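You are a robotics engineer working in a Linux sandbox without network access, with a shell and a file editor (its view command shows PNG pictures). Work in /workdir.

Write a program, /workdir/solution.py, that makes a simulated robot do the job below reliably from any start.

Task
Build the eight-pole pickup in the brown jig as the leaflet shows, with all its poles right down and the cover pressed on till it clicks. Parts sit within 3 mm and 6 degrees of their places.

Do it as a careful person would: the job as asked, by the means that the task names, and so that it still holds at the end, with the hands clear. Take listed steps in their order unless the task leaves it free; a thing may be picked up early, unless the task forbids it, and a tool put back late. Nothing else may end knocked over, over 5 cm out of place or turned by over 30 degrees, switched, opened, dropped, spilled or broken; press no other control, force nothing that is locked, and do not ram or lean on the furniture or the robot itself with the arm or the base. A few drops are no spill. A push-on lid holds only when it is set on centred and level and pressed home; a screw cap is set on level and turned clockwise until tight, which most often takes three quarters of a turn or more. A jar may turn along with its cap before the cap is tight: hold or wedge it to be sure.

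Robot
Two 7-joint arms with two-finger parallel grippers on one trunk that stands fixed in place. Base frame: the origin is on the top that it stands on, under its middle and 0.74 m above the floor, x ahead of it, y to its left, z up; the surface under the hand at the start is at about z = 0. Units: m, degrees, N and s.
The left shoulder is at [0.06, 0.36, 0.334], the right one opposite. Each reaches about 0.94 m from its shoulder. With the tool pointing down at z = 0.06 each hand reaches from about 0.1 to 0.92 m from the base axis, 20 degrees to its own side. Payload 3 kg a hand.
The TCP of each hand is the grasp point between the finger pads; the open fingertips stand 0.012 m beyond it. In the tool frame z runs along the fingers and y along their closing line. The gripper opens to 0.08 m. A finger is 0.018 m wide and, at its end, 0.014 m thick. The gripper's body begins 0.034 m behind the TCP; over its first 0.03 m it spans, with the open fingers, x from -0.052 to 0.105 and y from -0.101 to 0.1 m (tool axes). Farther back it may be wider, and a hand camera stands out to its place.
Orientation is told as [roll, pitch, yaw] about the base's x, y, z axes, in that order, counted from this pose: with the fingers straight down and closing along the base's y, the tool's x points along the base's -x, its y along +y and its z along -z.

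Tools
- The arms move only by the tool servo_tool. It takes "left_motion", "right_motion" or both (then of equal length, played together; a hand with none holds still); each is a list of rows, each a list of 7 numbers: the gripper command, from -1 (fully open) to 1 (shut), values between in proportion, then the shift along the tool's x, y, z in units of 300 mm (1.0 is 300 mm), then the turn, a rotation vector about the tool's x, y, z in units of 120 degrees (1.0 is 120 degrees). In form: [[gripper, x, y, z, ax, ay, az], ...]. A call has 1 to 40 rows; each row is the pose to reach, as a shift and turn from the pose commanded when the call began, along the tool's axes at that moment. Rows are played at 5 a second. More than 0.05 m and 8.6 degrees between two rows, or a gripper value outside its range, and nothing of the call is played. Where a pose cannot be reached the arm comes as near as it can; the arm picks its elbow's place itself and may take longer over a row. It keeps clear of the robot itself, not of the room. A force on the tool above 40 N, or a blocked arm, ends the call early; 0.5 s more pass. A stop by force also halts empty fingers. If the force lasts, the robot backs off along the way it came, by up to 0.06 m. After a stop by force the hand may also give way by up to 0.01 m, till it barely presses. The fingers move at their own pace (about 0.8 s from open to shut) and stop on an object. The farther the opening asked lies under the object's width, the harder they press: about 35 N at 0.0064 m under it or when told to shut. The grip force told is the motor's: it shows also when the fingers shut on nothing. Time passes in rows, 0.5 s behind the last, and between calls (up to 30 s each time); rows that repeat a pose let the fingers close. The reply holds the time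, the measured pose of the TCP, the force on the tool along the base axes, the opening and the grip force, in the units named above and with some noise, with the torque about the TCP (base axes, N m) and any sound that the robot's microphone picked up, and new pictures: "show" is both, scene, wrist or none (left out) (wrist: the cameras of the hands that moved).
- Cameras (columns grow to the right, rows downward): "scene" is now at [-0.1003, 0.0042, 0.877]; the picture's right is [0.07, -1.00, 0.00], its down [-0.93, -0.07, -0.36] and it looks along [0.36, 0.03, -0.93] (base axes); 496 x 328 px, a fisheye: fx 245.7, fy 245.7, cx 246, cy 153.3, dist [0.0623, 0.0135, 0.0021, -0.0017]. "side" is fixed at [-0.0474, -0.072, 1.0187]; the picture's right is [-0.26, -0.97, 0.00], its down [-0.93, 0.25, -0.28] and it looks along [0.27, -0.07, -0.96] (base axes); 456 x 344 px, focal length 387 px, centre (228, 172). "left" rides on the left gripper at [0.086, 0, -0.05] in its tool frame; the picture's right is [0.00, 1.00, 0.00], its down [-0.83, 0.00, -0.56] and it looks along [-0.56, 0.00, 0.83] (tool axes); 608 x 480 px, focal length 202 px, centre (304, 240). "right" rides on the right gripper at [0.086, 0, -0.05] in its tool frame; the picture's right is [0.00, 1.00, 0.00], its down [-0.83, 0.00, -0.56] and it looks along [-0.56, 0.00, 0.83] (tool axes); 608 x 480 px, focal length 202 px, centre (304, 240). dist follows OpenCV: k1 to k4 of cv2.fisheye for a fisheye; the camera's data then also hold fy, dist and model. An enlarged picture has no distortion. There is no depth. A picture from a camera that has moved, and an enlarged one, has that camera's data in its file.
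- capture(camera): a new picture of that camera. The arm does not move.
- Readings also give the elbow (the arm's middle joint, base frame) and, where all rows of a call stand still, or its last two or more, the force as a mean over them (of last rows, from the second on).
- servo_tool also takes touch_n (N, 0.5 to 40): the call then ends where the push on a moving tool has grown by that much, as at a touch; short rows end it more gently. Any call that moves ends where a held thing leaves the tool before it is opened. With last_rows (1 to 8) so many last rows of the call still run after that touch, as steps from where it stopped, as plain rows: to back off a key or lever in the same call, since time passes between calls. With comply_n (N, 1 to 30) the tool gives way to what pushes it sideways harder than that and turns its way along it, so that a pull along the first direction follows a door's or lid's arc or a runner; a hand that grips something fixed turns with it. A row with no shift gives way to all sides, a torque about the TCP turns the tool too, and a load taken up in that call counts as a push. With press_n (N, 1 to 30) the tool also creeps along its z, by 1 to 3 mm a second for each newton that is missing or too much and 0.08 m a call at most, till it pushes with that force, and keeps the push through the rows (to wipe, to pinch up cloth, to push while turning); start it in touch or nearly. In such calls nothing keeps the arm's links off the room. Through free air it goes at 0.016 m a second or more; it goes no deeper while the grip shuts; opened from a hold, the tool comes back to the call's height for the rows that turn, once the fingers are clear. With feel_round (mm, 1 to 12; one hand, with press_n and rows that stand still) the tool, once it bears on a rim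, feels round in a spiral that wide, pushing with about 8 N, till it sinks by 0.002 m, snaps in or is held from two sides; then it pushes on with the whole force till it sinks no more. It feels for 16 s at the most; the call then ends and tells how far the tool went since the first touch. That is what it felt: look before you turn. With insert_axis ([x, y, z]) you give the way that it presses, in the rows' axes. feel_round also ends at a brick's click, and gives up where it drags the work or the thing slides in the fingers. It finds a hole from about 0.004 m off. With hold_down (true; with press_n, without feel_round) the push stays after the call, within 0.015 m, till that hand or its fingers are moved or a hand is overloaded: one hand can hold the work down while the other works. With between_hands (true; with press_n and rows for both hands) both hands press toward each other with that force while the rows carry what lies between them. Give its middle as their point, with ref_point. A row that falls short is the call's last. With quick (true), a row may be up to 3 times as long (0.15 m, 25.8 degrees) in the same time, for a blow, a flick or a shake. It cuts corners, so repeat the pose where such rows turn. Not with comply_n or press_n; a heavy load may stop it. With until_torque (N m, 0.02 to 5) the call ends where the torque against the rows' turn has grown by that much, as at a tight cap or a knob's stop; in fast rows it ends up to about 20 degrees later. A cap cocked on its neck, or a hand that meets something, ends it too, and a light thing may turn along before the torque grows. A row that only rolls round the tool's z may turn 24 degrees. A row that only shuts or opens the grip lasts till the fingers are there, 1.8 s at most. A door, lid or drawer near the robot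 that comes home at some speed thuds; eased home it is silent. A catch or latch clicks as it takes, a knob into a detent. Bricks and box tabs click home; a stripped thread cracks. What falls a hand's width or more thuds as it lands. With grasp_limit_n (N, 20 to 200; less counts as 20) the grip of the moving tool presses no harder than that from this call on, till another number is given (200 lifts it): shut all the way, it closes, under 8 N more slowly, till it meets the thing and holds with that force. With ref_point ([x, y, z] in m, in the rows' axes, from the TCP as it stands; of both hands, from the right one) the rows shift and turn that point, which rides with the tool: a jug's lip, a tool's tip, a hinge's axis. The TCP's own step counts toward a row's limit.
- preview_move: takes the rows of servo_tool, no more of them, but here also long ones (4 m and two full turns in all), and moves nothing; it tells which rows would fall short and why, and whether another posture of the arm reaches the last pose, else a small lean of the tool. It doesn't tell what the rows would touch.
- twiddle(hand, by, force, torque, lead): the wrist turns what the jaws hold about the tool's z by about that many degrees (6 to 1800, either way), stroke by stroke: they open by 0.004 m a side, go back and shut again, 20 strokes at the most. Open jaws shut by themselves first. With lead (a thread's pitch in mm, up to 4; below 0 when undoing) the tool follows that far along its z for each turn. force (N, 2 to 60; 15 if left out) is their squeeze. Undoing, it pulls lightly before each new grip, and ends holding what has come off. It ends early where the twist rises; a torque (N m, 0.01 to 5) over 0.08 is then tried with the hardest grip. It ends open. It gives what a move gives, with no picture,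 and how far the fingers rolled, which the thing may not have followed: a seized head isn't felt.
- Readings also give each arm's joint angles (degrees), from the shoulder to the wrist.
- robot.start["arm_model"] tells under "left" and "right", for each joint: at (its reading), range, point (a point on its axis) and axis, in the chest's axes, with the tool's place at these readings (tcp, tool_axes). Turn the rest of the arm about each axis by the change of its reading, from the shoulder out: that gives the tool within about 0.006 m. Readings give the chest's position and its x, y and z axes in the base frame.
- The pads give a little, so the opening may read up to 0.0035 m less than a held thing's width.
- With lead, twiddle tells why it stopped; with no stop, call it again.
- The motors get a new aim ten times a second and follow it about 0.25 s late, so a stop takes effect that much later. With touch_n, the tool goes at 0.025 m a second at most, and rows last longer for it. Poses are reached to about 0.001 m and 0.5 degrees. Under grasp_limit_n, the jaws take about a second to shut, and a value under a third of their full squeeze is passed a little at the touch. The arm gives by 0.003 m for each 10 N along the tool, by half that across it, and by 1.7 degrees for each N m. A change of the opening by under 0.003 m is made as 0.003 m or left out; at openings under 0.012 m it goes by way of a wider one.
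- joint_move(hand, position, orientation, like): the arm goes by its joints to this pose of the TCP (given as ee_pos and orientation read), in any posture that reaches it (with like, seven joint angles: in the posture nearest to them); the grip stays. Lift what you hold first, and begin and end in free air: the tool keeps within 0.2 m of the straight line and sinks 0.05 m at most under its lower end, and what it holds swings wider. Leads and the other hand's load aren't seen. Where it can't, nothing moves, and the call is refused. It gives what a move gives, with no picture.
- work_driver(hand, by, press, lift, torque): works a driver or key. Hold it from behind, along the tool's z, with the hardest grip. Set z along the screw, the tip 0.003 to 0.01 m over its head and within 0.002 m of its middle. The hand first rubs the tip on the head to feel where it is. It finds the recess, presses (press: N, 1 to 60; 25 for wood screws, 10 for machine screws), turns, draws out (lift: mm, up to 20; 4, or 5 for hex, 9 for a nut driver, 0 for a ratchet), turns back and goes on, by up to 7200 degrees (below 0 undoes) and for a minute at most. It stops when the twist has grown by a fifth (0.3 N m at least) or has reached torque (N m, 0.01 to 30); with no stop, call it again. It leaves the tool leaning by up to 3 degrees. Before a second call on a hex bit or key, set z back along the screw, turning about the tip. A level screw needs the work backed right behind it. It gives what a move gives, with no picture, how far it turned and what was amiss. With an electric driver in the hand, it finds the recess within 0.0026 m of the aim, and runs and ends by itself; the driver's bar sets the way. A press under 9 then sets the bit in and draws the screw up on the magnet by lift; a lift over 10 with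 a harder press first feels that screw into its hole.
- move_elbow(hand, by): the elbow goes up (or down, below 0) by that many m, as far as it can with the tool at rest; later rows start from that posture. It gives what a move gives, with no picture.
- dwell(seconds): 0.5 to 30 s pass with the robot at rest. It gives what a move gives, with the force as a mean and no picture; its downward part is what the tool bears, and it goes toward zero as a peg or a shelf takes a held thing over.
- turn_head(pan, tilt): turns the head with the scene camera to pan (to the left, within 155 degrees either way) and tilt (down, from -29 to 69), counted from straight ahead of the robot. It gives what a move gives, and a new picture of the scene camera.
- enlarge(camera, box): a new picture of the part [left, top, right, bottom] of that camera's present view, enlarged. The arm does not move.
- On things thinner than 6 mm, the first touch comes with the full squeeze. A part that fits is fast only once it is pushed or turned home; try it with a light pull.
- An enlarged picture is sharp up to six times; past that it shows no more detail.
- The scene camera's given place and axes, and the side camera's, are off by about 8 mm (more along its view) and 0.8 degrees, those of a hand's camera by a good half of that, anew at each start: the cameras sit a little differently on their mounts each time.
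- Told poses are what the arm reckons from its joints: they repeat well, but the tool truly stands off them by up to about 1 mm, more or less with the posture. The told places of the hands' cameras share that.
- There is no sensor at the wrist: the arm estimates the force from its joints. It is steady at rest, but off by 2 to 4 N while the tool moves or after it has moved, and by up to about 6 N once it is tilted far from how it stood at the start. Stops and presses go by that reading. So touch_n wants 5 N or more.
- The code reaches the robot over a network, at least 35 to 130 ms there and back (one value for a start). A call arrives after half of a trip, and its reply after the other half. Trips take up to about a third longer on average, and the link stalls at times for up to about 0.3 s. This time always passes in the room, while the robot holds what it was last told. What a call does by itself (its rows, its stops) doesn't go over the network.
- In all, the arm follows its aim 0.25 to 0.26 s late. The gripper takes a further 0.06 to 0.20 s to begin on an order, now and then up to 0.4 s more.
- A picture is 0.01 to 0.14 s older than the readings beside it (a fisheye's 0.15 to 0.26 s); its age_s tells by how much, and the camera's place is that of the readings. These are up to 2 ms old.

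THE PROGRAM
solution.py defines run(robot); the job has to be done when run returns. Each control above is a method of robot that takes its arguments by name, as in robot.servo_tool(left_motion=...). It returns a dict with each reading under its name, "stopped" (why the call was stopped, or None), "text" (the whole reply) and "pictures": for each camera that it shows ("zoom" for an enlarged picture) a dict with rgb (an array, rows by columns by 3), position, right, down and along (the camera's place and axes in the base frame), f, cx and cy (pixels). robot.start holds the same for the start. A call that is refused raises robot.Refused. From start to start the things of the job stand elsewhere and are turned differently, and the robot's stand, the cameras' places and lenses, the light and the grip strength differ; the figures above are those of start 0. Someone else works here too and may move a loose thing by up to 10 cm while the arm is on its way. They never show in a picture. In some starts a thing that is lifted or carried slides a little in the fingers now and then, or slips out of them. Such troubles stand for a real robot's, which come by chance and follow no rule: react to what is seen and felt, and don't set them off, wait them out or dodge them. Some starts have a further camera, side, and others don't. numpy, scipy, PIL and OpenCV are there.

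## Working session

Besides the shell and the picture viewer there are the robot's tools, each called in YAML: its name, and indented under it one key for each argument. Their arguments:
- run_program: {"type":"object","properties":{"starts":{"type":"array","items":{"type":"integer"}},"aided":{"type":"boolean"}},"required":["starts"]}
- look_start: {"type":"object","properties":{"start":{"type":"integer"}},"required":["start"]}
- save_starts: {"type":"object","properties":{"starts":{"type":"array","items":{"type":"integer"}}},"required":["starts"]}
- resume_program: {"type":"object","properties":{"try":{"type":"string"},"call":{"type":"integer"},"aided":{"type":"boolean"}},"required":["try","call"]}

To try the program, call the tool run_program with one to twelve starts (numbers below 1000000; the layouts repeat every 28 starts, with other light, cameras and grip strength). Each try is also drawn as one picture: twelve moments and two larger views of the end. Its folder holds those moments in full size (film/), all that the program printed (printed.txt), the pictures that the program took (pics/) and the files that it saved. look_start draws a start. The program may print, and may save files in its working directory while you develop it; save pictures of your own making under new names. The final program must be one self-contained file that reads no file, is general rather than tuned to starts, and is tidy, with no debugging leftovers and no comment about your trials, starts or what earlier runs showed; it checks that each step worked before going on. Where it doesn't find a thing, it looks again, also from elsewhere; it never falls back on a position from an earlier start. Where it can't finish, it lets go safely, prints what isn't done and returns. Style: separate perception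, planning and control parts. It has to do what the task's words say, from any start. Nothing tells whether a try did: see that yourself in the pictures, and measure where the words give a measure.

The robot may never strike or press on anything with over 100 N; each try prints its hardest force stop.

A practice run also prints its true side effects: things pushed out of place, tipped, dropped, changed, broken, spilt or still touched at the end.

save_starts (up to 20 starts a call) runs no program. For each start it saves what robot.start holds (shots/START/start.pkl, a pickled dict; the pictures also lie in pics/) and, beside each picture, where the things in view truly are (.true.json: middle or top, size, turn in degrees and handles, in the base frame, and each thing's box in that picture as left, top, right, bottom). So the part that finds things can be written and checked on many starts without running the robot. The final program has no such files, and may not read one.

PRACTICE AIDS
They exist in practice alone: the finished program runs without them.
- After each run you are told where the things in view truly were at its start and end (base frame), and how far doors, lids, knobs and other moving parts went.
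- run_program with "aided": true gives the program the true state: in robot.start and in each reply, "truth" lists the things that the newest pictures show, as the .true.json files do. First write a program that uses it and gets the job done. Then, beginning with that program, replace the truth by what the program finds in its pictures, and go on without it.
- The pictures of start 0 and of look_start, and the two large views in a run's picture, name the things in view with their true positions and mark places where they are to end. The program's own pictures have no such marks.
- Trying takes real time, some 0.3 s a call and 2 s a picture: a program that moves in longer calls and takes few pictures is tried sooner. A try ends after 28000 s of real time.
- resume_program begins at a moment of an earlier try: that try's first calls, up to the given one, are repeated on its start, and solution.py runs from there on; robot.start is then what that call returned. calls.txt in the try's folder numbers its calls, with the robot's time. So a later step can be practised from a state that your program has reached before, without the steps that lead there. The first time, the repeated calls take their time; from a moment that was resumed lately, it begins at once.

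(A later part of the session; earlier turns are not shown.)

```bash
cd /workdir && cat src/30_vision.py src/45_inspection.py
```

```text
# =============================================================================
# Perception: pictures and edge fitting
# =============================================================================

class View:
    """A picture with the pose of the camera that took it."""

    def __init__(self, picture, pose, screens=(), opening=80.0):
        self.rgb = np.ascontiguousarray(picture["rgb"])
        self.focal = float(picture["f"])
        self.centre = np.array([picture["cx"], picture["cy"]], float) - 0.5
        self.pose, self.screens, self.opening = pose, list(screens), opening
        self._light, self._fields = None, {}

    @property
    def eye(self):
        return self.pose[:3, 3]

    def project(self, points):
        local = (points - self.eye) @ self.pose[:3, :3]
        return self.centre + self.focal * local[..., :2] / np.maximum(local[..., 2:], 1e-3)

    def holds(self, pixels, border=4.0):
        rows, columns = self.rgb.shape[:2]
        return ((pixels >= border) & (pixels <= (columns - 1 - border, rows - 1 - border))).all(axis=-1)

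    def sees(self, points, screens=()):
        """Which points lie in the picture and are hidden neither by the hand nor by the screens."""
        seen = self.holds(self.project(points))
        if not seen.any():
            return seen
        for solid, margin in [*((solid, 0.8) for solid in self.screens), *((solid, -0.15) for solid in screens)]:
            if seen.any() and solid.may_hide(points, self.eye):
                seen[seen] = ~solid.hides(points[seen], self.eye, margin)
        return seen

    def grain_at(self, point):
        """Millimetres to a pixel at this point."""
        return max((point - self.eye) @ self.pose[:3, 2], 1.0) / self.focal

    @property
    def light(self):
        """The smoothed picture in linear light, where blur does not shift an edge."""
        if self._light is None:
            self._light = cv2.GaussianBlur((self.rgb.astype(np.float32) / 128) ** 2.2, (0, 0), 0.8)
        return self._light

    def field(self, blur):
        """Edge directions as doubled angles, of length near one on any clear edge."""
        blur = round(2 * max(blur, 0.5)) / 2
        if blur not in self._fields:
            self._fields[blur] = cv2.GaussianBlur(edge_field(self.rgb), (0, 0), blur)
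        return self._fields[blur]


def edge_field(rgb, faint=1.8):
    smooth = cv2.GaussianBlur(rgb.astype(np.float32), (0, 0), 0.9)
    dx, dy = (cv2.Sobel(smooth, -1, *order, scale=1 / 8) for order in ((1, 0), (0, 1)))
    doubled = np.dstack([(dx * dx - dy * dy).mean(axis=2), (2 * dx * dy).mean(axis=2)])
    strength = np.hypot(doubled[..., 0], doubled[..., 1])
    ridge = strength / (cv2.dilate(strength, np.ones((5, 5))) + 1e-6)
    return doubled * (ridge / (strength + faint ** 2))[..., None]


def sample(image, pixels, method=cv2.INTER_LINEAR):
    pixels = pixels.astype(np.float32)
    return cv2.remap(image, pixels[..., 0], pixels[..., 1], method, borderMode=cv2.BORDER_REPLICATE)


class Outline:
    """The edge points of a posed shape that one view shows, and how they move with the pose."""

    def __init__(self, view, shape, pose, screens=()):
        local, tangents = shape.edges_seen_from(transform(inverse(pose), view.eye))
        points = transform(pose, local)
        seen = view.sees(points, [*shape.solids_at(pose), *screens])
        self.view, self.index, self.points = view, np.flatnonzero(seen), points[seen]
        self.pixels = view.project(self.points)
        self.along = unit(view.project(self.points + 0.05 * tangents[seen] @ pose[:3, :3].T) - self.pixels)
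        self.across = self.along[:, ::-1] * (-1, 1)
        axes = pose[:3, :3].T
        speeds = np.concatenate([np.broadcast_to(axes, (len(self.points), 3, 3)),
                                 np.radians(np.cross(axes, (self.points - pose[:3, 3])[:, None]))], axis=1)
        self.flow = (view.project(self.points[:, None] + 0.01 * speeds) - self.pixels[:, None]).swapaxes(1, 2) / 0.01

    def scores(self, steps, blur):
        """Summed agreement with the picture's edges, for each small motion of the shape."""
        shifts = (self.flow.reshape(-1, 6) @ steps.T).reshape(len(self.pixels), 2, -1).transpose(0, 2, 1)
        values = sample(self.view.field(blur), self.pixels[:, None] + shifts)
        nx, ny = self.across.T
        return (nx * nx - ny * ny) @ values[..., 0] + (2 * nx * ny) @ values[..., 1]

    def offsets(self, reach, faint=1.2):
        """How far across each point the likeliest edge lies, in pixels, and how clear it is (0 to 1)."""
        steps = np.arange(-reach - 1.5, reach + 1.6, 0.5)
        line = self.pixels[:, None] + steps[None, :, None] * self.across[:, None]
        profile = sum(sample(self.view.light, line + side * self.along[:, None], cv2.INTER_CUBIC)
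                      for side in (-1.5, 0.0, 1.5)) / 3
        slope = np.sqrt(((profile[:, 2:] - profile[:, :-2]) ** 2).mean(axis=2))
        level = ndimage.uniform_filter1d(profile.mean(axis=2), 7, axis=1, mode="nearest")[:, 2:-2]
        before, here, after = slope[:, :-2], slope[:, 1:-1], slope[:, 2:]
        contrast = 58 * here / (level.clip(0) + 0.02) ** 0.545
        clarity = np.where((here >= before) & (here > after), contrast ** 2 / (contrast ** 2 + 9 * faint ** 2), 0.0)
        places = steps[2:-2] + 0.25 * (before - after) / np.minimum(before - 2 * here + after, -1e-9)
        merit = np.where(clarity > 0, clarity * np.exp(-0.5 * (places.clip(-99, 99) / (0.6 * reach)) ** 2), 0.0)
        best = (np.arange(len(merit)), merit.argmax(axis=1))
        return np.where(clarity[best] > 0, places[best], 0.0), clarity[best]


@dataclass
class Fit:
    pose: np.ndarray
    support: float = 0.0
    count: int = 0
    spread: np.ndarray = None


def outlines_of(shape, pose, views, screens):
    outlines = [Outline(view, shape.as_in(view), pose, screens) for view in views]
    return [outline for outline in outlines if len(outline.pixels) >= 6]


def search(shape, pose, views, span, screens=(), keep=3):
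    """The best few poses on a grid round this one; span is its half size in the shape's own axes."""
    outlines = outlines_of(shape, pose, views, screens)
    if not outlines:
        return []
    speed = np.sqrt(np.mean(np.vstack([(outline.flow ** 2).sum(axis=1) for outline in outlines]), axis=0))
    travel, blur = np.asarray(span, float) * speed, 1.0
    while np.prod(2 * np.floor(travel / (1.5 * blur) + 0.5) + 1) > 12000:
        blur += 0.5
    axes = [np.linspace(-half, half, 2 * count + 1) if count else np.zeros(1)
            for half, count in zip(span, np.floor(travel / (1.5 * blur) + 0.5).astype(int))]
    steps = np.stack(np.meshgrid(*axes, indexing="ij"), axis=-1)
    scores = sum(outline.scores(steps.reshape(-1, 6), blur) for outline in outlines).reshape(steps.shape[:-1])
    peaks = np.argwhere(scores == ndimage.maximum_filter(scores, 3, mode="nearest"))
    peaks = sorted(map(tuple, peaks), key=lambda peak: -scores[peak])[:keep]
    return [pose @ motion(*steps[peak]) for peak in peaks]


def refine(shape, pose, views, anchor, leeway, screens=()):
    """Draws the shape onto the edges near it; leeway says how far it may stray from the anchor."""
    stiffness = np.diag(1 / np.maximum(leeway, 1e-3) ** 2)
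    for reach, tolerance in ((4.0, 2.0), (3.0, 1.0), (2.0, 0.6), (2.0, 0.5)):
        outlines = outlines_of(shape, pose, views, screens)
        if not outlines:
            return Fit(pose)
        slopes = np.vstack([np.einsum("ni,nij->nj", outline.across, outline.flow) for outline in outlines])
        offsets, clarity = np.hstack([outline.offsets(reach) for outline in outlines])
        astray, step = motion_of(inverse(anchor) @ pose), np.zeros(6)
        for _ in range(4):
            weights = clarity / (1 + ((offsets - slopes @ step) / tolerance) ** 2)
            normal = (slopes.T * weights) @ slopes + stiffness
            step = np.linalg.solve(normal, slopes.T @ (weights * offsets) - stiffness @ astray)
        pose = pose @ motion(*step)
    support = np.mean(clarity * np.exp(-0.5 * ((offsets - slopes @ step) / 0.7) ** 2))
    return Fit(pose, float(support), len(offsets), np.sqrt(np.diag(np.linalg.inv(normal))))


def locate(shape, guess, views, span, leeway=None, screens=()):
    """The pose near the guess that explains the pictures best."""
    leeway = np.asarray(span if leeway is None else leeway, float)
    starts = [guess, *search(shape, guess, views, span, screens)]
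    fits = [refine(shape, start, views, guess, leeway, screens) for start in starts]
    return max(fits, key=lambda fit: fit.support * np.sqrt(fit.count))


# ----------------------------------------------------------------------------- close looks

def bounds_of(thing, margin=6.0):
    (x, y), z = thing.shape.size[:2] / 2 + margin, thing.shape.size[2]
    return transform(thing.pose, Solid.box((-x, x), (-y, y), (-margin / 2, z + margin / 2)).corners)


def along_sight(pose, point, view, height):
    """The pose moved along the line of sight to one of its points, till that point has the given height.

    One picture tells a direction much better than a distance, and heights on the bench are known.
    """
    point = transform(pose, point)
    ray = point - view.eye
    return shifted(pose, ray * (height - point[2]) / ray[2])


def share_seen(thing, view, screens):
    return len(Outline(view, thing.shape, thing.pose, screens).points) / len(thing.shape.points)


def sighting(thing, view, screens, shift=4.0, turn=3.0, focus=None):
    """The fit of a resting thing near its last place; it is most exact at the focus."""
    turn, depth = (0.0, 0.2) if thing.shape is POLE else (4 * turn, 0.3) if thing.shape is FALLEN_POLE else (turn, 1.0)
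    span, leeway = on_table(thing.pose, shift, turn, 0), on_table(thing.pose, shift, turn, depth)
    if tilt_of(thing.pose) > 2.5 and thing.place[2] > 6:
        leeway[3:5] = leeway[3:5].clip(4.0)
    fit = locate(thing.shape, thing.pose, [view], span, leeway, screens)
    focus = thing.place if focus is None else focus
    fit.pose = along_sight(fit.pose, transform(inverse(thing.pose), focus), view, focus[2])
    return fit


class Grip:
    """A part in the fingers, with its pose in the tool frame."""

    def __init__(self, thing, tool, width):
        self.thing, self.width = thing, width
        self.pose = self.seen = inverse(tool) @ thing.pose

    def measure(self, tool, view, screens):
        """Finds the pose exactly, while the part still rests on the bench."""
        fit = self.fit(self.thing.pose, view, screens, (2.5, 0.6, 2.5, 0, 0, 0), 0.3)
        self.seen = inverse(tool) @ fit.pose
        self.pose = inverse(tool) @ along_sight(fit.pose, (0, 0, 0), view, self.thing.pose[2, 3])

    def fit(self, guess, view, screens, span, swing, depth=1.5):
        return locate(self.thing.shape, guess, [view], span, (1.5, 0.4, depth, 0.2, swing, 0.2), screens)

    def follow_slide(self, tool, view, screens):
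        """Takes account of how the part has moved in the fingers; False if it does not show."""
        before = tool @ self.seen
        fit = self.fit(before, view, screens, (6, 0, 6, 0, 9, 0), 4.0)
        slide = motion_of(inverse(before) @ along_sight(fit.pose, (0, 0, 0), view, before[2, 3]))
        if fit.support > 0.3 and (abs(slide[0]) > 0.45 or abs(slide[4]) > 1.5):
            change = inverse(tool) @ fit.pose @ inverse(self.seen)
            self.seen, self.pose = change @ self.seen, change @ self.pose
        self.thing.pose = tool @ self.pose
        return fit.support > 0.3

    @property
    def load(self):
        return [self.thing.shape.hull.placed(self.pose)]


def seated_fit(thing, view, screens):
    """The fit of a part that has been let go at its seat, however it has come to rest."""
    if thing.shape is POLE:
        return locate(POLE_HEAD, thing.pose, [view], (2.5, 2.5, 0, 0, 0, 0), (2.5, 2.5, 0, 0, 0, 0), screens)
    swings = np.degrees(3 / thing.shape.size[1::-1].clip(30))
    return locate(thing.shape, thing.pose, [view], (3, 2, 0, swings[0], 1.6 * swings[1], 2), (3, 3, 2, 5, 5, 3), screens)


def seated_pose(thing, view, screens):
    """Where a part lies in its seat, or None if it is not there or not right down."""
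    fit, (length, width, height) = seated_fit(thing, view, screens), thing.shape.size
    pose = along_sight(fit.pose, (0, 0, height), view, thing.pose[2, 3] + height)
    astray = np.linalg.norm(transform(pose, (0, 0, height)) - transform(thing.pose, (0, 0, height)))
    uneven = np.abs(pose[2, :2] * (length, width)).max()
    if fit.support > (0.45 if thing.shape is POLE else 0.3) and astray < (1.3 if thing.shape is POLE else 2.4) and uneven < 2:
        return flattened(pose, thing.pose[2, 3])
    return None
```

```bash
cd /workdir && cat src/40_survey.py
```

```text
# ----------------------------------------------------------------------------- finding things on the bench

WORK_AREA = ((50, -700), (510, 50))
GUITAR_HEIGHT, GUITAR_FITTINGS = 45.0, 72.0
HIGHEST_HEAP = 64.0
HEADINGS = 12


@dataclass(eq=False)
class Thing:
    shape: Shape
    pose: np.ndarray
    support: float = 1.0
    mate: "Thing" = None

    @property
    def place(self):
        return transform(self.pose, (0, 0, self.shape.size[2] / 2))

    @property
    def has_fallen(self):
        """Whether it rests otherwise than on its foot on the bench."""
        return tilt_of(self.pose) > 2.5 or self.pose[2, 3] > 2

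    @property
    def lies(self):
        """Whether it is a pole that lies or leans."""
        return self.shape is POLE and tilt_of(self.pose) > 25

    @property
    def hull(self):
        return self.shape.hull.placed(self.pose)

    @property
    def solids(self):
        return self.shape.solids_at(self.pose)


@dataclass(eq=False)
class Seat:
    """The place of a part, counted from the thing that it goes on or into."""
    shape: Shape
    mate: Thing
    offset: np.ndarray

    @property
    def pose(self):
        return self.mate.pose @ self.offset

    def holds(self, thing):
        """Whether the part is in this seat, right down or not."""
        offset = transform(inverse(self.pose), thing.place) - (0, 0, self.shape.size[2] / 2)
        skew = 0 if self.shape is POLE else abs(wrapped(2 * yaw_of(inverse(self.pose) @ thing.pose))) / 2
        return thing.shape is self.shape and np.all(np.abs(offset) < (4, 4, 12)) and max(skew, tilt_of(thing.pose)) < 9


def joined(tiles):
    """Rows of adjoining pictures as one, with their exposures evened out."""
    def matched(tile, edge, neighbour):
        return tile * np.median((neighbour + 1) / (edge + 1), axis=0)

    rows = []
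    for row in tiles:
        strip = row[0].astype(np.float32)
        for tile in row[1:]:
            strip = np.hstack([strip, matched(tile, tile[:, :2].mean(axis=1), strip[:, -2:].mean(axis=1))])
        rows.append(matched(strip, strip[:2].mean(axis=0), rows[-1][-2:].mean(axis=0)) if rows else strip)
    return np.vstack(rows).clip(0, 255).astype(np.uint8)


class TopView:
    """A stretch of the bench as the given views show it from above, at any height."""

    def __init__(self, views, low, high, step=1.0):
        self.views, self.low, self.step = views, np.array(low, float), step
        self.cells = tuple(np.ceil((np.array(high) - low) / step).astype(int))
        self._fields = {}

    def points(self, z, stride=1):
        xs, ys = (self.low[k] + self.step * np.arange(0, self.cells[k], stride) for k in (0, 1))
        return np.stack(np.broadcast_arrays(xs[:, None], ys[None, :], float(z)), axis=-1)

    def picture(self, view, z, fineness=1):
        """The view's colours on this plane."""
        step = self.step / fineness
        corner = self.low - (self.step - step) / 2
        plane = np.array([[0, step, corner[0]], [step, 0, corner[1]], [0, 0, z]]) - np.outer(view.eye, (0, 0, 1))
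        lens = np.array([[view.focal, 0, view.centre[0]], [0, view.focal, view.centre[1]], [0, 0, 1]])
        return cv2.warpPerspective(view.rgb, lens @ view.pose[:3, :3].T @ plane,
                                   (self.cells[1] * fineness, self.cells[0] * fineness),
                                   flags=cv2.INTER_LINEAR | cv2.WARP_INVERSE_MAP, borderMode=cv2.BORDER_REPLICATE)

    def shown(self, view, z):
        points = self.points(z, 4)
        seen = view.sees(points.reshape(-1, 3)).reshape(points.shape[:2])
        return np.kron(ndimage.minimum_filter(seen, 2), np.ones((4, 4), bool))[:self.cells[0], :self.cells[1]]

    def field(self, z):
        """Edge directions on this plane, as complex doubled angles, averaged over the views."""
        if z not in self._fields:
            total, count = np.zeros((*self.cells, 2), np.float32), np.zeros(self.cells, np.float32)
            for view in self.views:
                shown = self.shown(view, z)
                field = cv2.resize(edge_field(self.picture(view, z, 2)), self.cells[::-1], interpolation=cv2.INTER_AREA)
                total += field * shown[..., None]
                count += shown
            self._fields[z] = (total[..., 0] - 1j * total[..., 1]) / -np.maximum(count, min(2, len(self.views)))
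        return self._fields[z]

    def relief(self, solids):
        """The height of the tallest of these solids over each cell."""
        heights = np.zeros(self.cells, np.float32)
        for solid in sorted(solids, key=lambda solid: solid.high[2]):
            cells = ((solid.corners[:, 1::-1] - self.low[::-1]) / self.step).round().astype(np.int32)
            cv2.fillConvexPoly(heights, cv2.convexHull(cells), float(solid.high[2]))
        return heights

    def edge_volume(self, levels, relief, border):
        """How well an edge of each heading fits at these levels, where they are over the relief."""
        volume = np.zeros((HEADINGS, len(levels), *np.add(self.cells, 2 * border)), np.int16)
        headings = np.exp(-2j * np.pi * np.arange(HEADINGS) / HEADINGS)[:, None, None]
        for k, z in enumerate(self.step * levels):
            field = ndimage.gaussian_filter(self.field(z), 0.8) * (z > relief + 2)
            volume[:, k, border:-border, border:-border] = 150 * (field * headings).real
        return volume

    def likely_poses(self, shape, rests, rise, count, solids):
        """Where the shape's edges match best: resting in one of these ways, at any yaw and up to so high."""
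        stencils = [stencil for rest in rests for stencil in stencils_of(shape, rest, self.step, 60 if rise else 160)]
        cells, relief = np.vstack([stencil[1] for stencil in stencils]), self.relief(solids)
        bottom, top = cells[:, 2].min(), min(cells[:, 2].max() + int(rise / self.step), int(HIGHEST_HEAP / self.step))
        border = np.abs(cells[:, :2]).max()
        volume = self.edge_volume(np.arange(bottom, top + 1), relief, border)
        best, choice = np.zeros(self.cells), np.zeros((2, *self.cells), int)
        for index, (pose, cells, headings) in enumerate(stencils):
            lifts = np.arange(min(top - cells[:, 2].max(), int(rise / self.step)) + 1)
            score = np.zeros((len(lifts), *self.cells), np.int16)
            for (x, y, z), heading in zip(cells + (border, border, -bottom), headings) if len(lifts) else ():
                score += volume[heading, z:z + len(lifts), x:x + self.cells[0], y:y + self.cells[1]]
            score *= relief < Thing(shape, pose).place[2] + self.step * lifts[:, None, None]
            better = score.max(axis=0, initial=0) / len(cells) > best
            if better.any():
                best[better] = score[:, better].max(axis=0) / len(cells)
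                choice[0, better], choice[1, better] = index, score[:, better].argmax(axis=0)
        return [shifted(stencils[choice[0][peak]][0], self.step * np.r_[peak, choice[1][peak]] + (*self.low, 0))
                for peak in peaks_of(best, int(min(1.2 * shape.size[1], 26) / self.step), count)]


def peaks_of(scores, size, count):
    peaks = np.argwhere((scores == ndimage.maximum_filter(scores, size)) & (scores > 0))
    return sorted(map(tuple, peaks), key=lambda peak: -scores[peak])[:count]


def stencils_of(shape, rest, step, most):
    """For each yaw: the shape's pose, the cells of the edges that it shows from above, and their headings."""
    eye = np.array([1.0, 1.0, 5000.0])
    local, tangents = shape.edges_seen_from(transform(inverse(rest), eye))
    points, tangents = transform(rest, local), tangents @ rest[:3, :3].T
    seen = (np.abs(tangents[:, 2]) < 0.9) & (local[:, 2] > 0.3 * local[:, 2].max())
    for solid in shape.solids_at(rest):
        seen &= ~solid.hides(points, eye, -0.15)
    chosen = np.flatnonzero(seen)[np.linspace(0, seen.sum() - 1, min(seen.sum(), most)).astype(int)]
    points, headings = points[chosen], np.degrees(np.arctan2(tangents[chosen, 1], tangents[chosen, 0]))
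    radius = np.hypot(*points[:, :2].T).max()
    for yaw in np.linspace(0, 180, int(np.pi * radius / 2 / step) if radius > 6 else 1, endpoint=False):
        turn = motion(rz=yaw)
        yield (turn @ rest, (transform(turn, points) / step).round().astype(int),
               ((headings + yaw + 90) * HEADINGS / 180).round().astype(int) % HEADINGS)


def on_table(pose, shift, turn, height=0.5):
    """Span or leeway, in a resting thing's own axes, for a shift and a turn on the table."""
    upright = np.abs(pose[2, :3])
    return np.r_[shift + (height - shift) * upright, 0.02 + turn * upright]


def near(things, pose, shape):
    """Those things that may hide a shape at this pose."""
    return [thing for thing in things if thing.hull.distance(pose[:3, 3]) < 50 + shape.size[0] / 2]


def solids_of(things):
    return [solid for thing in things for solid in thing.solids]


def trusted(fit, shape):
    """The support of a fit, less where little of the shape shows."""
    return fit.support * min(1.0, fit.count / len(shape.points))


def upright_fit(shape, guess, views, shift, things):
    turn = 0.0 if shape is POLE else 3.0
    fit = locate(shape, guess, views, on_table(guess, shift, turn / 2, 0), on_table(guess, 2, turn),
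                 [thing.hull for thing in near(things, guess, shape)])
    return Thing(shape, flattened(fit.pose, 0.0), trusted(fit, shape))


def fallen_fit(shape, guess, views, shift, things):
    looks, swings = FALLEN_POLE if shape is POLE else shape, np.degrees(1.5 * shift / shape.size[1::-1]).clip(0, 15)
    span, fit = np.r_[np.full(3, shift), (14, 14, 0.02) if shape is POLE else (*swings, 3)], Fit(guess)
    for share in (1.0, 0.4):
        fit = locate(looks, fit.pose, views, share * span, 2 * span, solids_of(near(things, guess, shape)))
    level = tilt_of(fit.pose) < (12 if shape is POLE else 3) and fit.pose[2, 3] < 2
    return Thing(shape, flattened(fit.pose, 0.0) if level else fit.pose, trusted(fit, looks))


def bar_kernel(heading, along, across):
    """Averages over the cells whose distances along and across this heading lie within the given bounds."""
    points = np.moveaxis(np.mgrid[-20:21, -20:21], 0, -1) @ motion(rz=heading)[:2, :2]
    low, high = np.array([along, across]).T
    kernel = (np.minimum(np.abs(points) - low, high - np.abs(points)) + 0.5).clip(0, 1).prod(axis=-1)
    return np.float32(kernel / kernel.sum())


def lying_pole_scores(top, ground):
    """The best heading of a lying pole at each cell and its score: a pole is greyer than the bench and has a streak."""
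    points = top.points(0)
    points[..., 2] = ground + 6.5
    shown = [top.shown(view, 7) for view in top.views]
    shares = np.float32(shown / np.maximum(np.sum(shown, axis=0), 2))
    colours = [np.log(sample(cv2.GaussianBlur(np.float32(view.rgb), (0, 0), 0.9), view.project(points)) + 12)
               for view in top.views]
    greyness = sum(share * (colour[..., 2] - colour[..., 0]) for share, colour in zip(shares, colours))
    headings, scores = np.arange(0, 180, 10), []
    for heading in headings:
        flanks, streak = 3 * motion(rz=heading)[1::-1, 1], 0
        for share, colour in zip(shares, colours):
            blue = np.ascontiguousarray(colour[..., 2])
            beside = (cv2.warpAffine(blue, np.c_[np.eye(2), side * flanks], blue.shape[::-1],
                                     borderMode=cv2.BORDER_REPLICATE) for side in (-1, 1))
            ridge = (2 * (blue - np.maximum(*beside))).clip(0, 1)
            streak += share * cv2.dilate(ridge, np.uint8(bar_kernel(heading, (-1, 0.1), (-1, 2.1))[17:24, 17:24] > 0))
        inside = bar_kernel(heading, (-1, 11), (-1, 3.5))
        around = (bar_kernel(heading, (-1, 11), (6, 9)) + bar_kernel(heading, (13.5, 17), (-1, 3.5))) / 2
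        line = bar_kernel(heading, (-1, 10.5), (-1, 1.5)) - bar_kernel(heading, (14.5, 19), (-1, 1.5))
        grey = cv2.filter2D(greyness, -1, inside - around).clip(None, 0.25)
        scores.append(0.5 * cv2.filter2D(streak, -1, line) + 0.6 * grey)
    return headings[np.argmax(scores, axis=0)], np.max(scores, axis=0)


def pole_ends(top, solids, count):
    """The centres of those level discs over the solids that are most like the end of a pole."""
    spokes = np.add.outer(np.arange(-6, 7), 1j * np.arange(-6, 7))
    kernel = np.exp(-0.5 * (np.abs(spokes) - 4.1) ** 2 + 2j * np.angle(spokes))
    levels, relief = np.arange(14.0, HIGHEST_HEAP, 2), ndimage.maximum_filter(top.relief(solids), 3)
    scores = np.array([(z > relief + 3) * sum(cv2.filter2D(part(top.field(z)), -1, part(kernel)) for part in (np.real, np.imag))
                       for z in levels])
    return [np.r_[top.low + peak[1:], levels[peak[0]]] for peak in peaks_of(scores, 7, count)]


class Search:
    """Proposes parts from one round of pictures, apart from the things that the bench has already."""

    def __init__(self, bench, views, earlier):
        self.bench, self.views, self.earlier = bench, views, earlier
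        self.obstacles = [*(leaflet.hull for leaflet in bench.leaflets), *bench.guitar]
        self.top = functools.lru_cache(maxsize=3)(lambda reach, step: TopView(views, *bench.area(reach), step))

    def upright(self, shape, count, reach):
        """Things that stand on the bench."""
        top, things = self.top(reach, 1.0 if shape.size[1] < 15 else 2.0), self.bench.things
        guesses = top.likely_poses(shape, [np.eye(4)], 0, 6 + 4 * count,
                                   [*(thing.hull for thing in things), *self.obstacles])
        return [upright_fit(shape, guess, self.views, 1.5 * top.step, things) for guess in guesses]

    def unmoved(self, shape, count, reach):
        """Parts that stand where they stood before, though something may now lie on them."""
        return [upright_fit(shape, thing.pose, self.views, 1.0, self.bench.things) for thing in self.earlier
                if thing.shape is shape and not thing.has_fallen]

    def seated(self, shape, count, reach):
        """Parts that have dropped into the seats that are next to be filled."""
        looks, parts = POLE_END if shape is POLE else shape, []
        for seat in self.bench.open_seats(shape) if shape is self.bench.left_to_do()[0] else ():
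            fit = locate(looks, seat.pose, self.views, (1, 1, 0, 0, 0, 0), (1, 1, 0.5, 0.3, 0.3, 1),
                         solids_of(near(self.bench.things, seat.pose, shape)))
            parts.append(Thing(shape, fit.pose, trusted(fit, looks)))
        return parts

    def fallen(self, shape, count, reach):
        """Flat parts that lie or lean on other things."""
        top, things = self.top(reach, 2.0 if shape is MAGNET else 3.0), self.bench.things
        swings = np.degrees(2.5 * top.step / shape.size[1::-1])
        tilts = itertools.product(swings[0] * np.arange(-2, 3), swings[1] * np.arange(-4, 5))
        rests = [shape.resting(*tilt) for tilt in tilts if np.hypot(*tilt) < 42]
        guesses = top.likely_poses(shape, rests, 42, 9 + count, [*solids_of(things), *self.obstacles])
        return [fallen_fit(shape, guess, self.views, top.step, things) for guess in guesses]

    def leaning(self, shape, count, reach):
        """Poles that lean on a thing or stand on it, found by their upper ends."""
        things, poles = self.bench.things, []

        def end_fit(pose, shift):
            screens = solids_of(near(things, pose, POLE))
            return locate(POLE_END, pose, self.views, (shift, shift, shift, 0, 0, 0), (2, 2, 2, 0.02, 0.02, 0.02), screens)

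        ends = pole_ends(self.top(reach, 1.0), [*solids_of(things), *self.obstacles], 100)
        fits = [end_fit(motion(*end) @ motion(z=-24), 1.0) for end in ends]
        for fit in sorted(fits, key=lambda fit: -trusted(fit, POLE_END))[:8 + count]:
            solids = solids_of(near(things, fit.pose, POLE))
            for heading, lean in [(0, 0), *itertools.product(range(0, 360, 30), (26, 48))]:
                guess = fit.pose @ motion(z=24, rz=heading) @ motion(ry=lean) @ motion(z=-24)
                hull = POLE.hull.placed(guess)
                if not lean or hull.low[2] > -4 and abs(min((hull.separation(solid) for solid in solids), default=9)) < 3.5:
                    pole = fallen_fit(POLE, guess, self.views, 1.5, things)
                    pole.support = min(pole.support, trusted(end_fit(pole.pose, 0.0), POLE_END))
                    poles.append(pole)
        return poles

    def lying(self, shape, count, reach):
        """Poles that lie on the bench or on a thing."""
        top, things, poles = self.top(reach, 1.0), self.bench.things, []
        ground = ndimage.grey_opening(top.relief(solids_of(things)), 7)
        headings, scores = lying_pole_scores(top, ground)
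        covered = sum(thing.shape is COIL for thing in self.bench.built) == 2
        shiny = [thing.hull for thing in things if thing.shape in BOXES or thing.shape is BASEPLATE and not covered
                 or thing.shape is POLE and thing in self.bench.loose]
        scores *= ~ndimage.binary_dilation(top.relief([*shiny, *self.obstacles]) > 0, iterations=4)
        for peak in peaks_of(scores, 11, 4 + count):
            guess = motion(*(top.low + peak), ground[peak], rz=headings[peak]) @ LYING_POLE
            fit = locate(FALLEN_POLE, guess, self.views, (0, 5, 4, 20, 0, 0),
                         (1.5 if ground[peak] else 0.3, 5, 4, 20, 0.02, 0.02))
            poles.append(Thing(POLE, fit.pose if fit.support > 0.3 else guess, scores[peak]))
        return poles


FLAT_PARTS = (COVER, BASEPLATE, COIL, MAGNET)
ALL_PARTS = (*FLAT_PARTS, POLE)

# The way to search, what for, how far from the jig, and the least support; the surest come first.
SEARCHES = ((Search.upright, ALL_PARTS, 260, 0.44), (Search.unmoved, ALL_PARTS, 0, 0.3),
            (Search.seated, ALL_PARTS, 0, 0.5), (Search.upright, ALL_PARTS, 400, 0.44), (Search.fallen, FLAT_PARTS, 260, 0.44),
            (Search.lying, [POLE], 260, 0.42), (Search.leaning, [POLE], 260, 0.5), (Search.lying, [POLE], 450, 0.42),
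            (Search.upright, ALL_PARTS, 260, 0.38), (Search.lying, [POLE], 260, 0.34),
            (Search.upright, ALL_PARTS, 260, 0.3), (Search.fallen, FLAT_PARTS, 260, 0.33),
            (Search.leaning, [POLE], 260, 0.38), (Search.lying, [POLE], 260, 0.22))


def paleness(view):
    """From 0 where the picture has the colour of the bench to 1 where it has that of paper."""
    colours = np.log(cv2.GaussianBlur(view.rgb, (0, 0), 0.8).astype(np.float32) + 8)
    warmth = colours[..., 0] - colours[..., 2]
    bench = view.project(np.array(list(itertools.product(range(150, 400, 10), range(-420, -200, 10), [0.0]))))
    return ((np.median(sample(warmth, bench[None])) - warmth) / 0.25).clip(0, 1)


def find_leaflets(views):
    """The standing cards beyond the work: pale faces with straight edges."""
    margin = np.array([(-93, y, 9.0) for y in range(-200, 201, 20)])
    beside = np.array([(-96.5 + 0.364 * z, y, z) for y in (-222, 222) for z in range(10, 80, 10)])
    papers = [paleness(view) for view in views]

    def merit(places, yaw):
        total = 0
        for view, paper in zip(views, papers):
            def pixels_of(points):
                return view.project(places[:, None] + transform(motion(rz=yaw), points))

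            pixels = pixels_of(LEAFLET.points[::2])
            du, dv = unit(pixels_of(LEAFLET.points[::2] + LEAFLET.tangents[::2]) - pixels).transpose(2, 0, 1)
            values = sample(view.field(1.5), pixels) * view.holds(pixels)[..., None]
            total -= (values[..., 0] * (du * du - dv * dv) + values[..., 1] * 2 * du * dv).sum(axis=1)
            for points, sign in ((margin, 1), (beside, -1)):
                pixels = pixels_of(points)
                total += sign * ((sample(paper, pixels) - 0.5) * view.holds(pixels)).sum(axis=1)
        return total

    xs, ys, yaws = np.arange(440, 700, 6.0), np.arange(-1000, 300, 8.0), np.arange(-12, 13, 2.0)
    places = np.array(list(itertools.product(xs, ys, [0.0])))
    scores = np.array([merit(places, yaw) for yaw in yaws])
    best = scores.max(axis=0).reshape(len(xs), len(ys))
    peaks = np.flatnonzero(best == ndimage.maximum_filter(best, 5))
    fits = []
    for peak in sorted(peaks, key=lambda peak: -best.flat[peak])[:20]:
        guess = motion(*places[peak], rz=yaws[scores[:, peak].argmax()])
        fits.append(locate(LEAFLET, guess, views, (6, 30, 0, 0, 0, 1.5), (6, 20, 0.5, 0.02, 0.02, 2)))
    leaflets = []
    for fit in sorted(fits, key=lambda fit: -fit.support * merit(fit.pose[None, :3, 3], yaw_of(fit.pose))[0]):
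        leaflet = Thing(LEAFLET, fit.pose, fit.support)
        if fit.support > 0.38 and all(leaflet.hull.separation(other.hull) > -5 for other in leaflets):
            leaflets.append(leaflet)
    return leaflets


def find_guitar(views):
    """Solids round the teal guitar body and round the fittings that stand on it."""
    top = TopView(views, (40, -400), (560, 400), 2.0)
    votes, seen = np.zeros(top.cells), np.zeros(top.cells)
    for view in views:
        colours = np.log(top.picture(view, GUITAR_HEIGHT).astype(np.float32) + 8)
        redness, shown = colours[..., 0] - colours[..., 1], top.shown(view, GUITAR_HEIGHT)
        votes += shown & (redness < np.percentile(redness[shown], 70) - 0.45)
        seen += shown
    labels, count = ndimage.label(ndimage.binary_opening(votes >= np.maximum(0.5 * seen, 1), iterations=2))
    if not count:
        return []
    body = labels == 1 + np.argmax(np.bincount(labels.ravel())[1:])
    places = top.points(0)[ndimage.binary_dilation(body, iterations=5)][:, :2].astype(np.float32)
    regions = [(np.abs(places[:, 0] - x) <= 18, GUITAR_HEIGHT) for x in range(40, 580, 32)]
    regions.append((places[:, 1] > places[:, 1].min() + 140, GUITAR_FITTINGS))
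    outlines = [(cv2.approxPolyDP(cv2.convexHull(places[region]), 1.5, True)[:, 0], height)
                for region, height in regions if region.sum() > 20]
    return [Solid.prism(outline, 0, height) for outline, height in outlines if len(outline) > 2]


class Bench:
    """Where the things on the bench were last seen."""

    def __init__(self):
        self.jig, self.built, self.loose = None, [], []
        self.fixtures, self.leaflets, self.guitar = [], [], []
        self.doubted = []

    @property
    def things(self):
        return [self.jig, *self.built, *self.loose, *self.fixtures]

    def area(self, reach):
        """The corners of the bench to so far on either side of the jig."""
        return (36, self.jig.pose[1, 3] - reach), (435 + reach / 3, self.jig.pose[1, 3] + reach)

    def missing(self, shape):
        return dict(PARTS)[shape] - sum(thing.shape is shape for thing in self.built + self.loose)

    def left_to_do(self):
        built = [thing.shape for thing in self.built]
        return [shape for shape, count in PARTS for _ in range(count - built.count(shape))]

    def open_seats(self, shape):
        """The seats for this kind of part that are still empty."""
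        def built(kind):
            return [thing for thing in self.built if thing.shape is kind]

        if shape is BASEPLATE:
            seats = [Seat(shape, self.jig, motion(z=JIG_TOP))]
        elif shape is POLE:
            seats = [Seat(shape, coil, motion(x, 0, -5.8)) for coil in built(COIL) for x in HOLE_PLACES]
        else:
            offsets = {MAGNET: [(0, 0, 2.2)], COIL: [(0, y, 8.0) for y in ROW_PLACES], COVER: [(0, 0, 7.0)]}[shape]
            seats = [Seat(shape, built(BASEPLATE)[0], motion(*offset)) for offset in offsets]
        return [seat for seat in seats if all(gap_between(seat.pose, thing.pose)[0] > 6 for thing in built(shape))]

    def screens(self, thing):
        """The solids near a thing that may hide it."""
        hull = thing.hull
        return solids_of(other for other in self.things if other is not thing and other.hull.separation(hull) < 45)

    def looks_of(self, thing):
        """The shape by which a thing is found best as it now stands."""
        if thing.shape is not COIL or thing not in self.built:
            return FALLEN_POLE if thing.lies else thing.shape
        places = [transform(inverse(thing.pose), pole.place)[0] for pole in self.built if pole.mate is thing]
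        return coil_face(tuple(x for x in HOLE_PLACES if any(abs(x - place) < 5 for place in places)))

    def near_hand(self, tool, opening, thing):
        """The other things that the hand comes close to."""
        solids = [solid.placed(tool) for solid in hand_solids(opening)]
        return [other for other in (self.jig, *self.loose, *self.fixtures)
                if other is not thing and min(solid.separation(other.hull) for solid in solids) < 5]

    def move(self, thing, pose):
        """Gives a thing a new pose; what is built on it goes along."""
        change, thing.pose = pose @ inverse(thing.pose), pose
        for other in self.built:
            if other.mate is thing:
                self.move(other, change @ other.pose)

    def has_room_for(self, thing):
        """Whether a thing can be there, with what is known already."""
        def is_in_the_way(other):
            if other.shape is thing.shape or not thing.has_fallen:
                return True
            in_a_hole = thing.shape is POLE and tilt_of(thing.pose) < 10 and other.shape in (COIL, COVER, RACK)
            return not in_a_hole and any(solid.distance(thing.place) < 1 for solid in other.solids)

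        hull = thing.hull
        return hull.low[2] > -3 and not any(other.hull.separation(hull) < -3.5 and is_in_the_way(other) for other in self.things)

    def take_up(self, found, least, most, group):
        """Adds the best supported of these to the group; at doubted places they count for less."""
        def merit(thing):
            return thing.support * 0.8 ** sum(other.shape is thing.shape and np.linalg.norm(other.place - thing.place) < 8
                                              for other in self.doubted)

        wanted = len(group) + most
        for thing in sorted(found, key=merit, reverse=True):
            if merit(thing) >= least and len(group) < wanted and self.has_room_for(thing):
                group.append(thing)

    def find_jig(self, views):
        if self.jig and locate(JIG, self.jig.pose, views, (2, 2, 0, 0, 0, 0), None, self.screens(self.jig)).support > 0.25:
            return True
        guesses = TopView(views, *WORK_AREA, 2.0).likely_poses(JIG, [np.eye(4)], 0, 3, [])
        jig = max((upright_fit(JIG, guess, views, 3.0, []) for guess in guesses), key=lambda jig: jig.support, default=None)
        if jig is None or jig.support < 0.28:
            return False
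        self.jig = self.jig or jig
        self.move(self.jig, min((jig.pose, jig.pose @ motion(rz=180)), key=lambda pose: gap_between(pose, self.jig.pose)[1]))
        return True

    def read_survey(self, close_views, wide_views):
        """Finds everything anew; False if the jig does not show."""
        if not self.find_jig(close_views):
            return False
        earlier, self.loose, self.fixtures = self.loose, [], []
        self.align(close_views)
        self.leaflets, self.guitar = find_leaflets(wide_views), find_guitar(wide_views)
        search, found = Search(self, close_views, earlier), {}
        for shape in (RACK, *BOXES):
            self.take_up(search.upright(shape, 1, 450), 0.33, 1, self.fixtures)
        for way, shapes, reach, least in SEARCHES:
            for shape in filter(self.missing, shapes):
                if (way, shape, reach) not in found:
                    found[way, shape, reach] = way(search, shape, self.missing(shape), reach)
                self.take_up(found[way, shape, reach], least, self.missing(shape), self.loose)
        return True

    def align(self, views):
        """Shifts each view so that all agree on the jig."""
        for view in views:
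            fit = locate(JIG, self.jig.pose, [view], (2, 2, 0, 0, 0, 0), (2, 2, 0.01, 0.01, 0.01, 0.01),
                         [thing.hull for thing in self.built])
            if fit.support > 0.3:
                view.pose = shifted(view.pose, self.jig.pose[:3, 3] - fit.pose[:3, 3])
```

```bash
cd /workdir && cat src/70_control.py src/75_pilot.py
```

```text
# =============================================================================
# Control
# =============================================================================

class Arm:
    """One arm with its gripper and its camera."""

    def __init__(self, robot, hand):
        self.robot, self.hand = robot, hand
        self.linkage = Linkage(robot.start, hand)
        self.reply = robot.start
        self.aim, self.landings = self.pose, 10
        self.asked_opening = WIDE_OPEN
        self.mount, self.calibrated = CAMERA_MOUNT, False
        self.heard_click = False

    # ------------------------------------------------------------------------- readings

    def reading(self, name):
        return np.array(self.reply[f"{self.hand}_{name}"], float)

    @property
    def pose(self):
        rotation = Rotation.from_euler("xyz", self.reading("orientation"), degrees=True).as_matrix()
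        return frame(rotation @ POINTING_DOWN, 1000 * self.reading("ee_pos"))

    @property
    def opening(self):
        return 1000 * float(self.reading("grip_width"))

    @property
    def joints(self):
        return self.reading("joint angles")

    @property
    def force(self):
        return self.reading("contact_force")

    # ------------------------------------------------------------------------- moving

    def rows(self, poses):
        grip = float(np.clip(1 - 2 * self.asked_opening / WIDE_OPEN, -1, 1))
        return [[grip, *map(float, motion_of(inverse(self.aim) @ pose) / np.repeat((300, 120), 3))] for pose in poses]

    def steps(self, path, stride, turn=7.5):
        poses = []
        for start, end in zip([self.aim, *path], path):
            distance, angle = gap_between(start, end)
            count = int(max(distance / stride, angle / turn)) + 1
            poses += [blend(start, end, (k + 1) / count) for k in range(count)]
        return poses

    def shortfall(self, path):
        """What the robot says stands in the way of this path, or None."""
        reply = self.robot.preview_move(**{f"{self.hand}_motion": self.rows(self.steps(path, 150, 40))})
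        return reply.get(f"{self.hand} hand would fall short")

    def follow(self, path, stride=40.0, opening=None, rest=1, **options):
        """Plays the path and tells whether the tool got to its end."""
        if opening is not None:
            self.asked_opening = opening
        poses = self.steps(path, stride)
        poses += poses[-1:] * rest
        for first in range(0, len(poses), 40):
            batch = poses[first:first + 40]
            distance, angle = gap_between(self.aim, batch[-1])
            self.reply = self.robot.servo_tool(**{f"{self.hand}_motion": self.rows(batch)}, **options)
            self.aim = batch[-1]
            self.heard_click |= "snap" in str(self.reply.get("heard"))
            pressed = "press_n" in options
            missed = np.any(np.array(gap_between(self.aim, self.pose)) > (6, 4)) and not pressed
            if self.reply["stopped"] or missed or pressed:
                self.aim, self.landings = self.pose, 0
            elif distance + angle > 2 and self.force[2] < 5:
                self.landings += 1
                self.aim = blend(self.aim, self.pose, max(1 / self.landings, 0.1))
            if self.reply["stopped"] or missed:
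                return False
        return True

    def set_opening(self, opening, **options):
        return self.follow([self.aim], opening=opening, **options)

    def align(self, goal, tolerance, radius=0.0):
        """Comes down onto the goal until points so far from the tool are about that near to their places."""
        for attempt in range(8):
            self.follow([raised(goal, 4), goal], stride=8)
            error = np.linalg.norm(self.pose[:2, 3] - goal[:2, 3])
            twist = radius * np.radians(motion_of(self.pose @ inverse(goal))[5])
            if np.hypot(error, twist) < tolerance * (1 + attempt / 10):
                return

    def lower(self, goal, touch=6.0, stride=4.0):
        """Goes down to the goal or to a touch that a second try confirms; gives the height that is left."""
        for _ in range(4):
            before = self.pose[2, 3]
            if self.follow([goal], stride, touch_n=touch) or self.pose[2, 3] - goal[2, 3] < 3 or before - self.pose[2, 3] < 1.5:
                break
        return self.pose[2, 3] - goal[2, 3]

    def press(self, force, path=(), **options):
        """Presses straight down, standing still or along a path."""
        self.follow(path or [self.aim], stride=3, rest=2 if path else 8, press_n=force,
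                    insert_axis=(-self.aim[2, :3]).tolist(), **options)

    def raise_elbow(self):
        self.reply = self.robot.move_elbow(hand=self.hand, by=0.3)
        self.aim, self.landings = self.pose, 0

    def jump(self, like, goal=None):
        """Goes by the joints to this posture, or to the goal in the posture nearest to it."""
        goal = self.linkage.skeleton(like)[1][0] if goal is None else goal
        orientation = Rotation.from_matrix(goal[:3, :3] @ POINTING_DOWN).as_euler("xyz", degrees=True)
        try:
            self.reply = self.robot.joint_move(hand=self.hand, position=(goal[:3, 3] / 1000).tolist(),
                                               orientation=orientation.tolist(), like=list(map(float, like)))
        except self.robot.Refused:
            self.reply = {**self.reply, "stopped": None}
            return False
        arrived = not self.reply["stopped"] and gap_between(goal, self.pose)[0] < 3
        self.aim, self.landings = (goal, 10) if arrived else (self.pose, 0)
        return arrived

    # ------------------------------------------------------------------------- looking

    def camera(self):
        """The view that the camera has now, without a picture."""
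        picture = {"rgb": np.zeros((480, 608, 3), np.uint8), "f": 202.0, "cx": 304.0, "cy": 240.0}
        return self.view_of(picture)

    def view_of(self, picture):
        screens = [*(solid.placed(self.pose) for solid in hand_solids(self.opening)[:5]), *ARM_COLUMNS]
        return View(picture, self.pose @ self.mount, screens, round(self.opening, 1))

    def enlarged(self, middle, zoom):
        half = np.array([304.0, 240.0]) / zoom
        middle = np.clip(middle, half, (608, 480) - half)
        box = np.r_[middle - half, middle + half].clip(0, (608, 480, 608, 480))
        return self.view_of(self.robot.enlarge(camera=self.hand, box=box.tolist())["pictures"]["zoom"])

    def overview(self):
        return self.view_of(self.robot.capture(camera=self.hand)["pictures"][self.hand])

    def mosaic(self, points):
        """Enlarged pictures that cover these points, joined into one view."""
        pixels, tile = self.camera().project(np.asarray(points, float)), np.array([152, 120])
        low, high = pixels.min(axis=0).clip(0), pixels.max(axis=0).clip(None, (608, 480))
        counts = np.ceil((high - low) / tile - 0.1).astype(int).clip(1, (3, 2))
        corner = np.clip((low + high - counts * tile) // 2, 0, (608, 480) - counts * tile)
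        tiles = [[self.enlarged(corner + tile * (column + 0.5, row + 0.5), 4.0) for column in range(counts[0])]
                 for row in range(counts[1])]
        view = tiles[0][0]
        view.rgb = joined([[tile.rgb for tile in row] for row in tiles])
        return view

    def look_at(self, points):
        """The closest view that holds all these points."""
        pixels = (self.camera().project(np.asarray(points, float)) + 0.5).clip(0, (608, 480))
        low, high = pixels.min(axis=0), pixels.max(axis=0)
        zoom = np.clip(np.min((608, 480) / np.maximum(high - low, 1.0)), 1.0, 6.0)
        return self.enlarged((low + high) / 2, zoom)

    def calibrate(self):
        """Finds how the camera sits on the hand, from the fingers at two openings."""
        self.mount, views = CAMERA_MOUNT, []
        for opening in (24.0, WIDE_OPEN):
            self.set_opening(opening, rest=4)
            bounds = Solid.box((-18, 18), (-opening / 2 - 32, opening / 2 + 32), (-34, 18)).corners
            view = self.look_at(transform(self.pose, bounds))
            view.pose, view.screens = CAMERA_MOUNT, []
            views.append(view)
        fit = Fit(np.eye(4))
        for span in (16, 4, 2):
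            fit = locate(Fingers(), fit.pose, views, (span, span, span, 0, 0, 0), (5, 5, 5, 0.6, 0.6, 0.6))
        self.mount = inverse(fit.pose) @ CAMERA_MOUNT
        self.calibrated = fit.support > 0.65
        return self.calibrated


class Setback(Exception):
    """A step has not worked, and the job has to be planned anew."""


class Lost(Setback):
    """A thing is not where it was thought to be, and has to be looked for."""


HIGH_UP = 330.0
READY = {"left": tool_pose(280, -100, HIGH_UP), "right": tool_pose(350, -500, HIGH_UP, 0, 15)}
PARKED = {"left": (-12, -29, 0, 134, 0, 74, -12), "right": (7, -44, -56, 121, -35, 88, 7)}


class Pilot:
    """Takes the hands from place to place; one works while the other is parked."""

    def __init__(self, arms, reach, bench):
        self.arms, self.reach, self.bench = arms, reach, bench
        self.working = None

    def engage(self, hand):
        """The arm of this hand, with the other one out of its way."""
        if hand != self.working:
            self.working = None
            for arm in self.arms.values():
                self.rise(arm)
            if not (self.park(self.arms[HANDS[hand == "left"]]) and self.hop(self.arms[hand], READY[hand])):
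                raise Setback("the arms do not get out of each other's way")
            self.working = hand
        return self.arms[hand]

    def park(self, arm):
        """Puts an arm aside, with the housing of its shoulder turned away from the work."""
        posture = np.array(PARKED[arm.hand], float)
        return arm.jump(posture) or self.hop(arm, READY[arm.hand]) and arm.jump(posture)

    def hop(self, arm, goal):
        """Goes from one pose above everything on the bench to another; False if that is out of reach."""
        posture = self.reach[arm.hand].best(goal)[1]
        return posture is not None and (arm.jump(posture, goal) or arm.follow([goal]))

    def rise(self, arm):
        """Gets the hand above everything on the bench."""
        if arm.pose[2, 3] < HIGH_UP - 5 and not (self.bench.jig and self.find_way(arm, READY[arm.hand], arm.joints)):
            arm.follow([raised(arm.aim, HIGH_UP + 30 - arm.aim[2, 3])], rest=0)

    def lift(self, arm, load=(), over=()):
        """Goes up to where the hand passes over the work; after a hard press the first try falls short."""
        goal = hovering(arm.aim, passing_height(self.bench, *over), load)
        return arm.follow([goal], stride=12) or not arm.reply["stopped"] and arm.follow([goal], stride=12)

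    def can_reach(self, arm, tool, posture):
        """Asks the robot about a pose that leaves the arm little room."""
        reach = self.reach[arm.hand]
        if reach.spare(posture) < DOUBTFUL and any(
                "no clear posture" in (arm.shortfall([raised(tool, height)]) or "") for height in (0, HEADROOM)):
            reach.refuse(tool, posture)
            return False
        return True

    def travel(self, arm, tool, posture, load=(), over=()):
        """Goes to hover over this pose, in a posture from which the hand can go down to it and up again."""
        goal = hovering(tool, passing_height(self.bench, *over), load)
        if not self.find_way(arm, goal, posture, [tool, raised(tool, HEADROOM)], load):
            self.reach[arm.hand].refuse(tool, posture)
            raise Setback(f"the {arm.hand} arm finds no way to {tool[:3, 3].round()}")

    def find_way(self, arm, goal, posture, onward=(), load=()):
        """Goes straight if the arm can, and else rearranges it on the way."""
        room, reach = Room(self.bench), self.reach[arm.hand]
        opening = arm.opening if load else max(arm.opening, arm.asked_opening)
        turn, posture = reach.plain_turn(goal, arm.joints), reach.near(goal, posture)
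        if turn is not None and self.go_straight(arm, room, goal, turn, onward, opening, load):
            if abs(arm.joints[4] - posture[4]) > 45:
                arm.raise_elbow()
            return True
        for skipped in range(3 if posture is not None else 0):
            routes = joint_routes(room, reach, arm.joints, posture, opening, load)
            route = next(itertools.islice(routes, 2 * skipped, None), None)
            if route is None or all(arm.jump(joints) for joints in route):
                break
            self.check_unhindered(arm)
        return self.go_straight(arm, room, goal, 0, onward, opening, load)

    def go_straight(self, arm, room, goal, turn, onward, opening, load):
        for path in itertools.islice(servo_routes(room, arm.aim, goal, turn, opening, load), 2):
            if not arm.shortfall([*path, *onward]):
                arrived = arm.follow(path)
                self.check_unhindered(arm)
                return arrived
        return False

    @staticmethod
    def check_unhindered(arm):
        if arm.reply["stopped"]:
            raise Lost(f"the {arm.hand} arm was stopped on its way")
```

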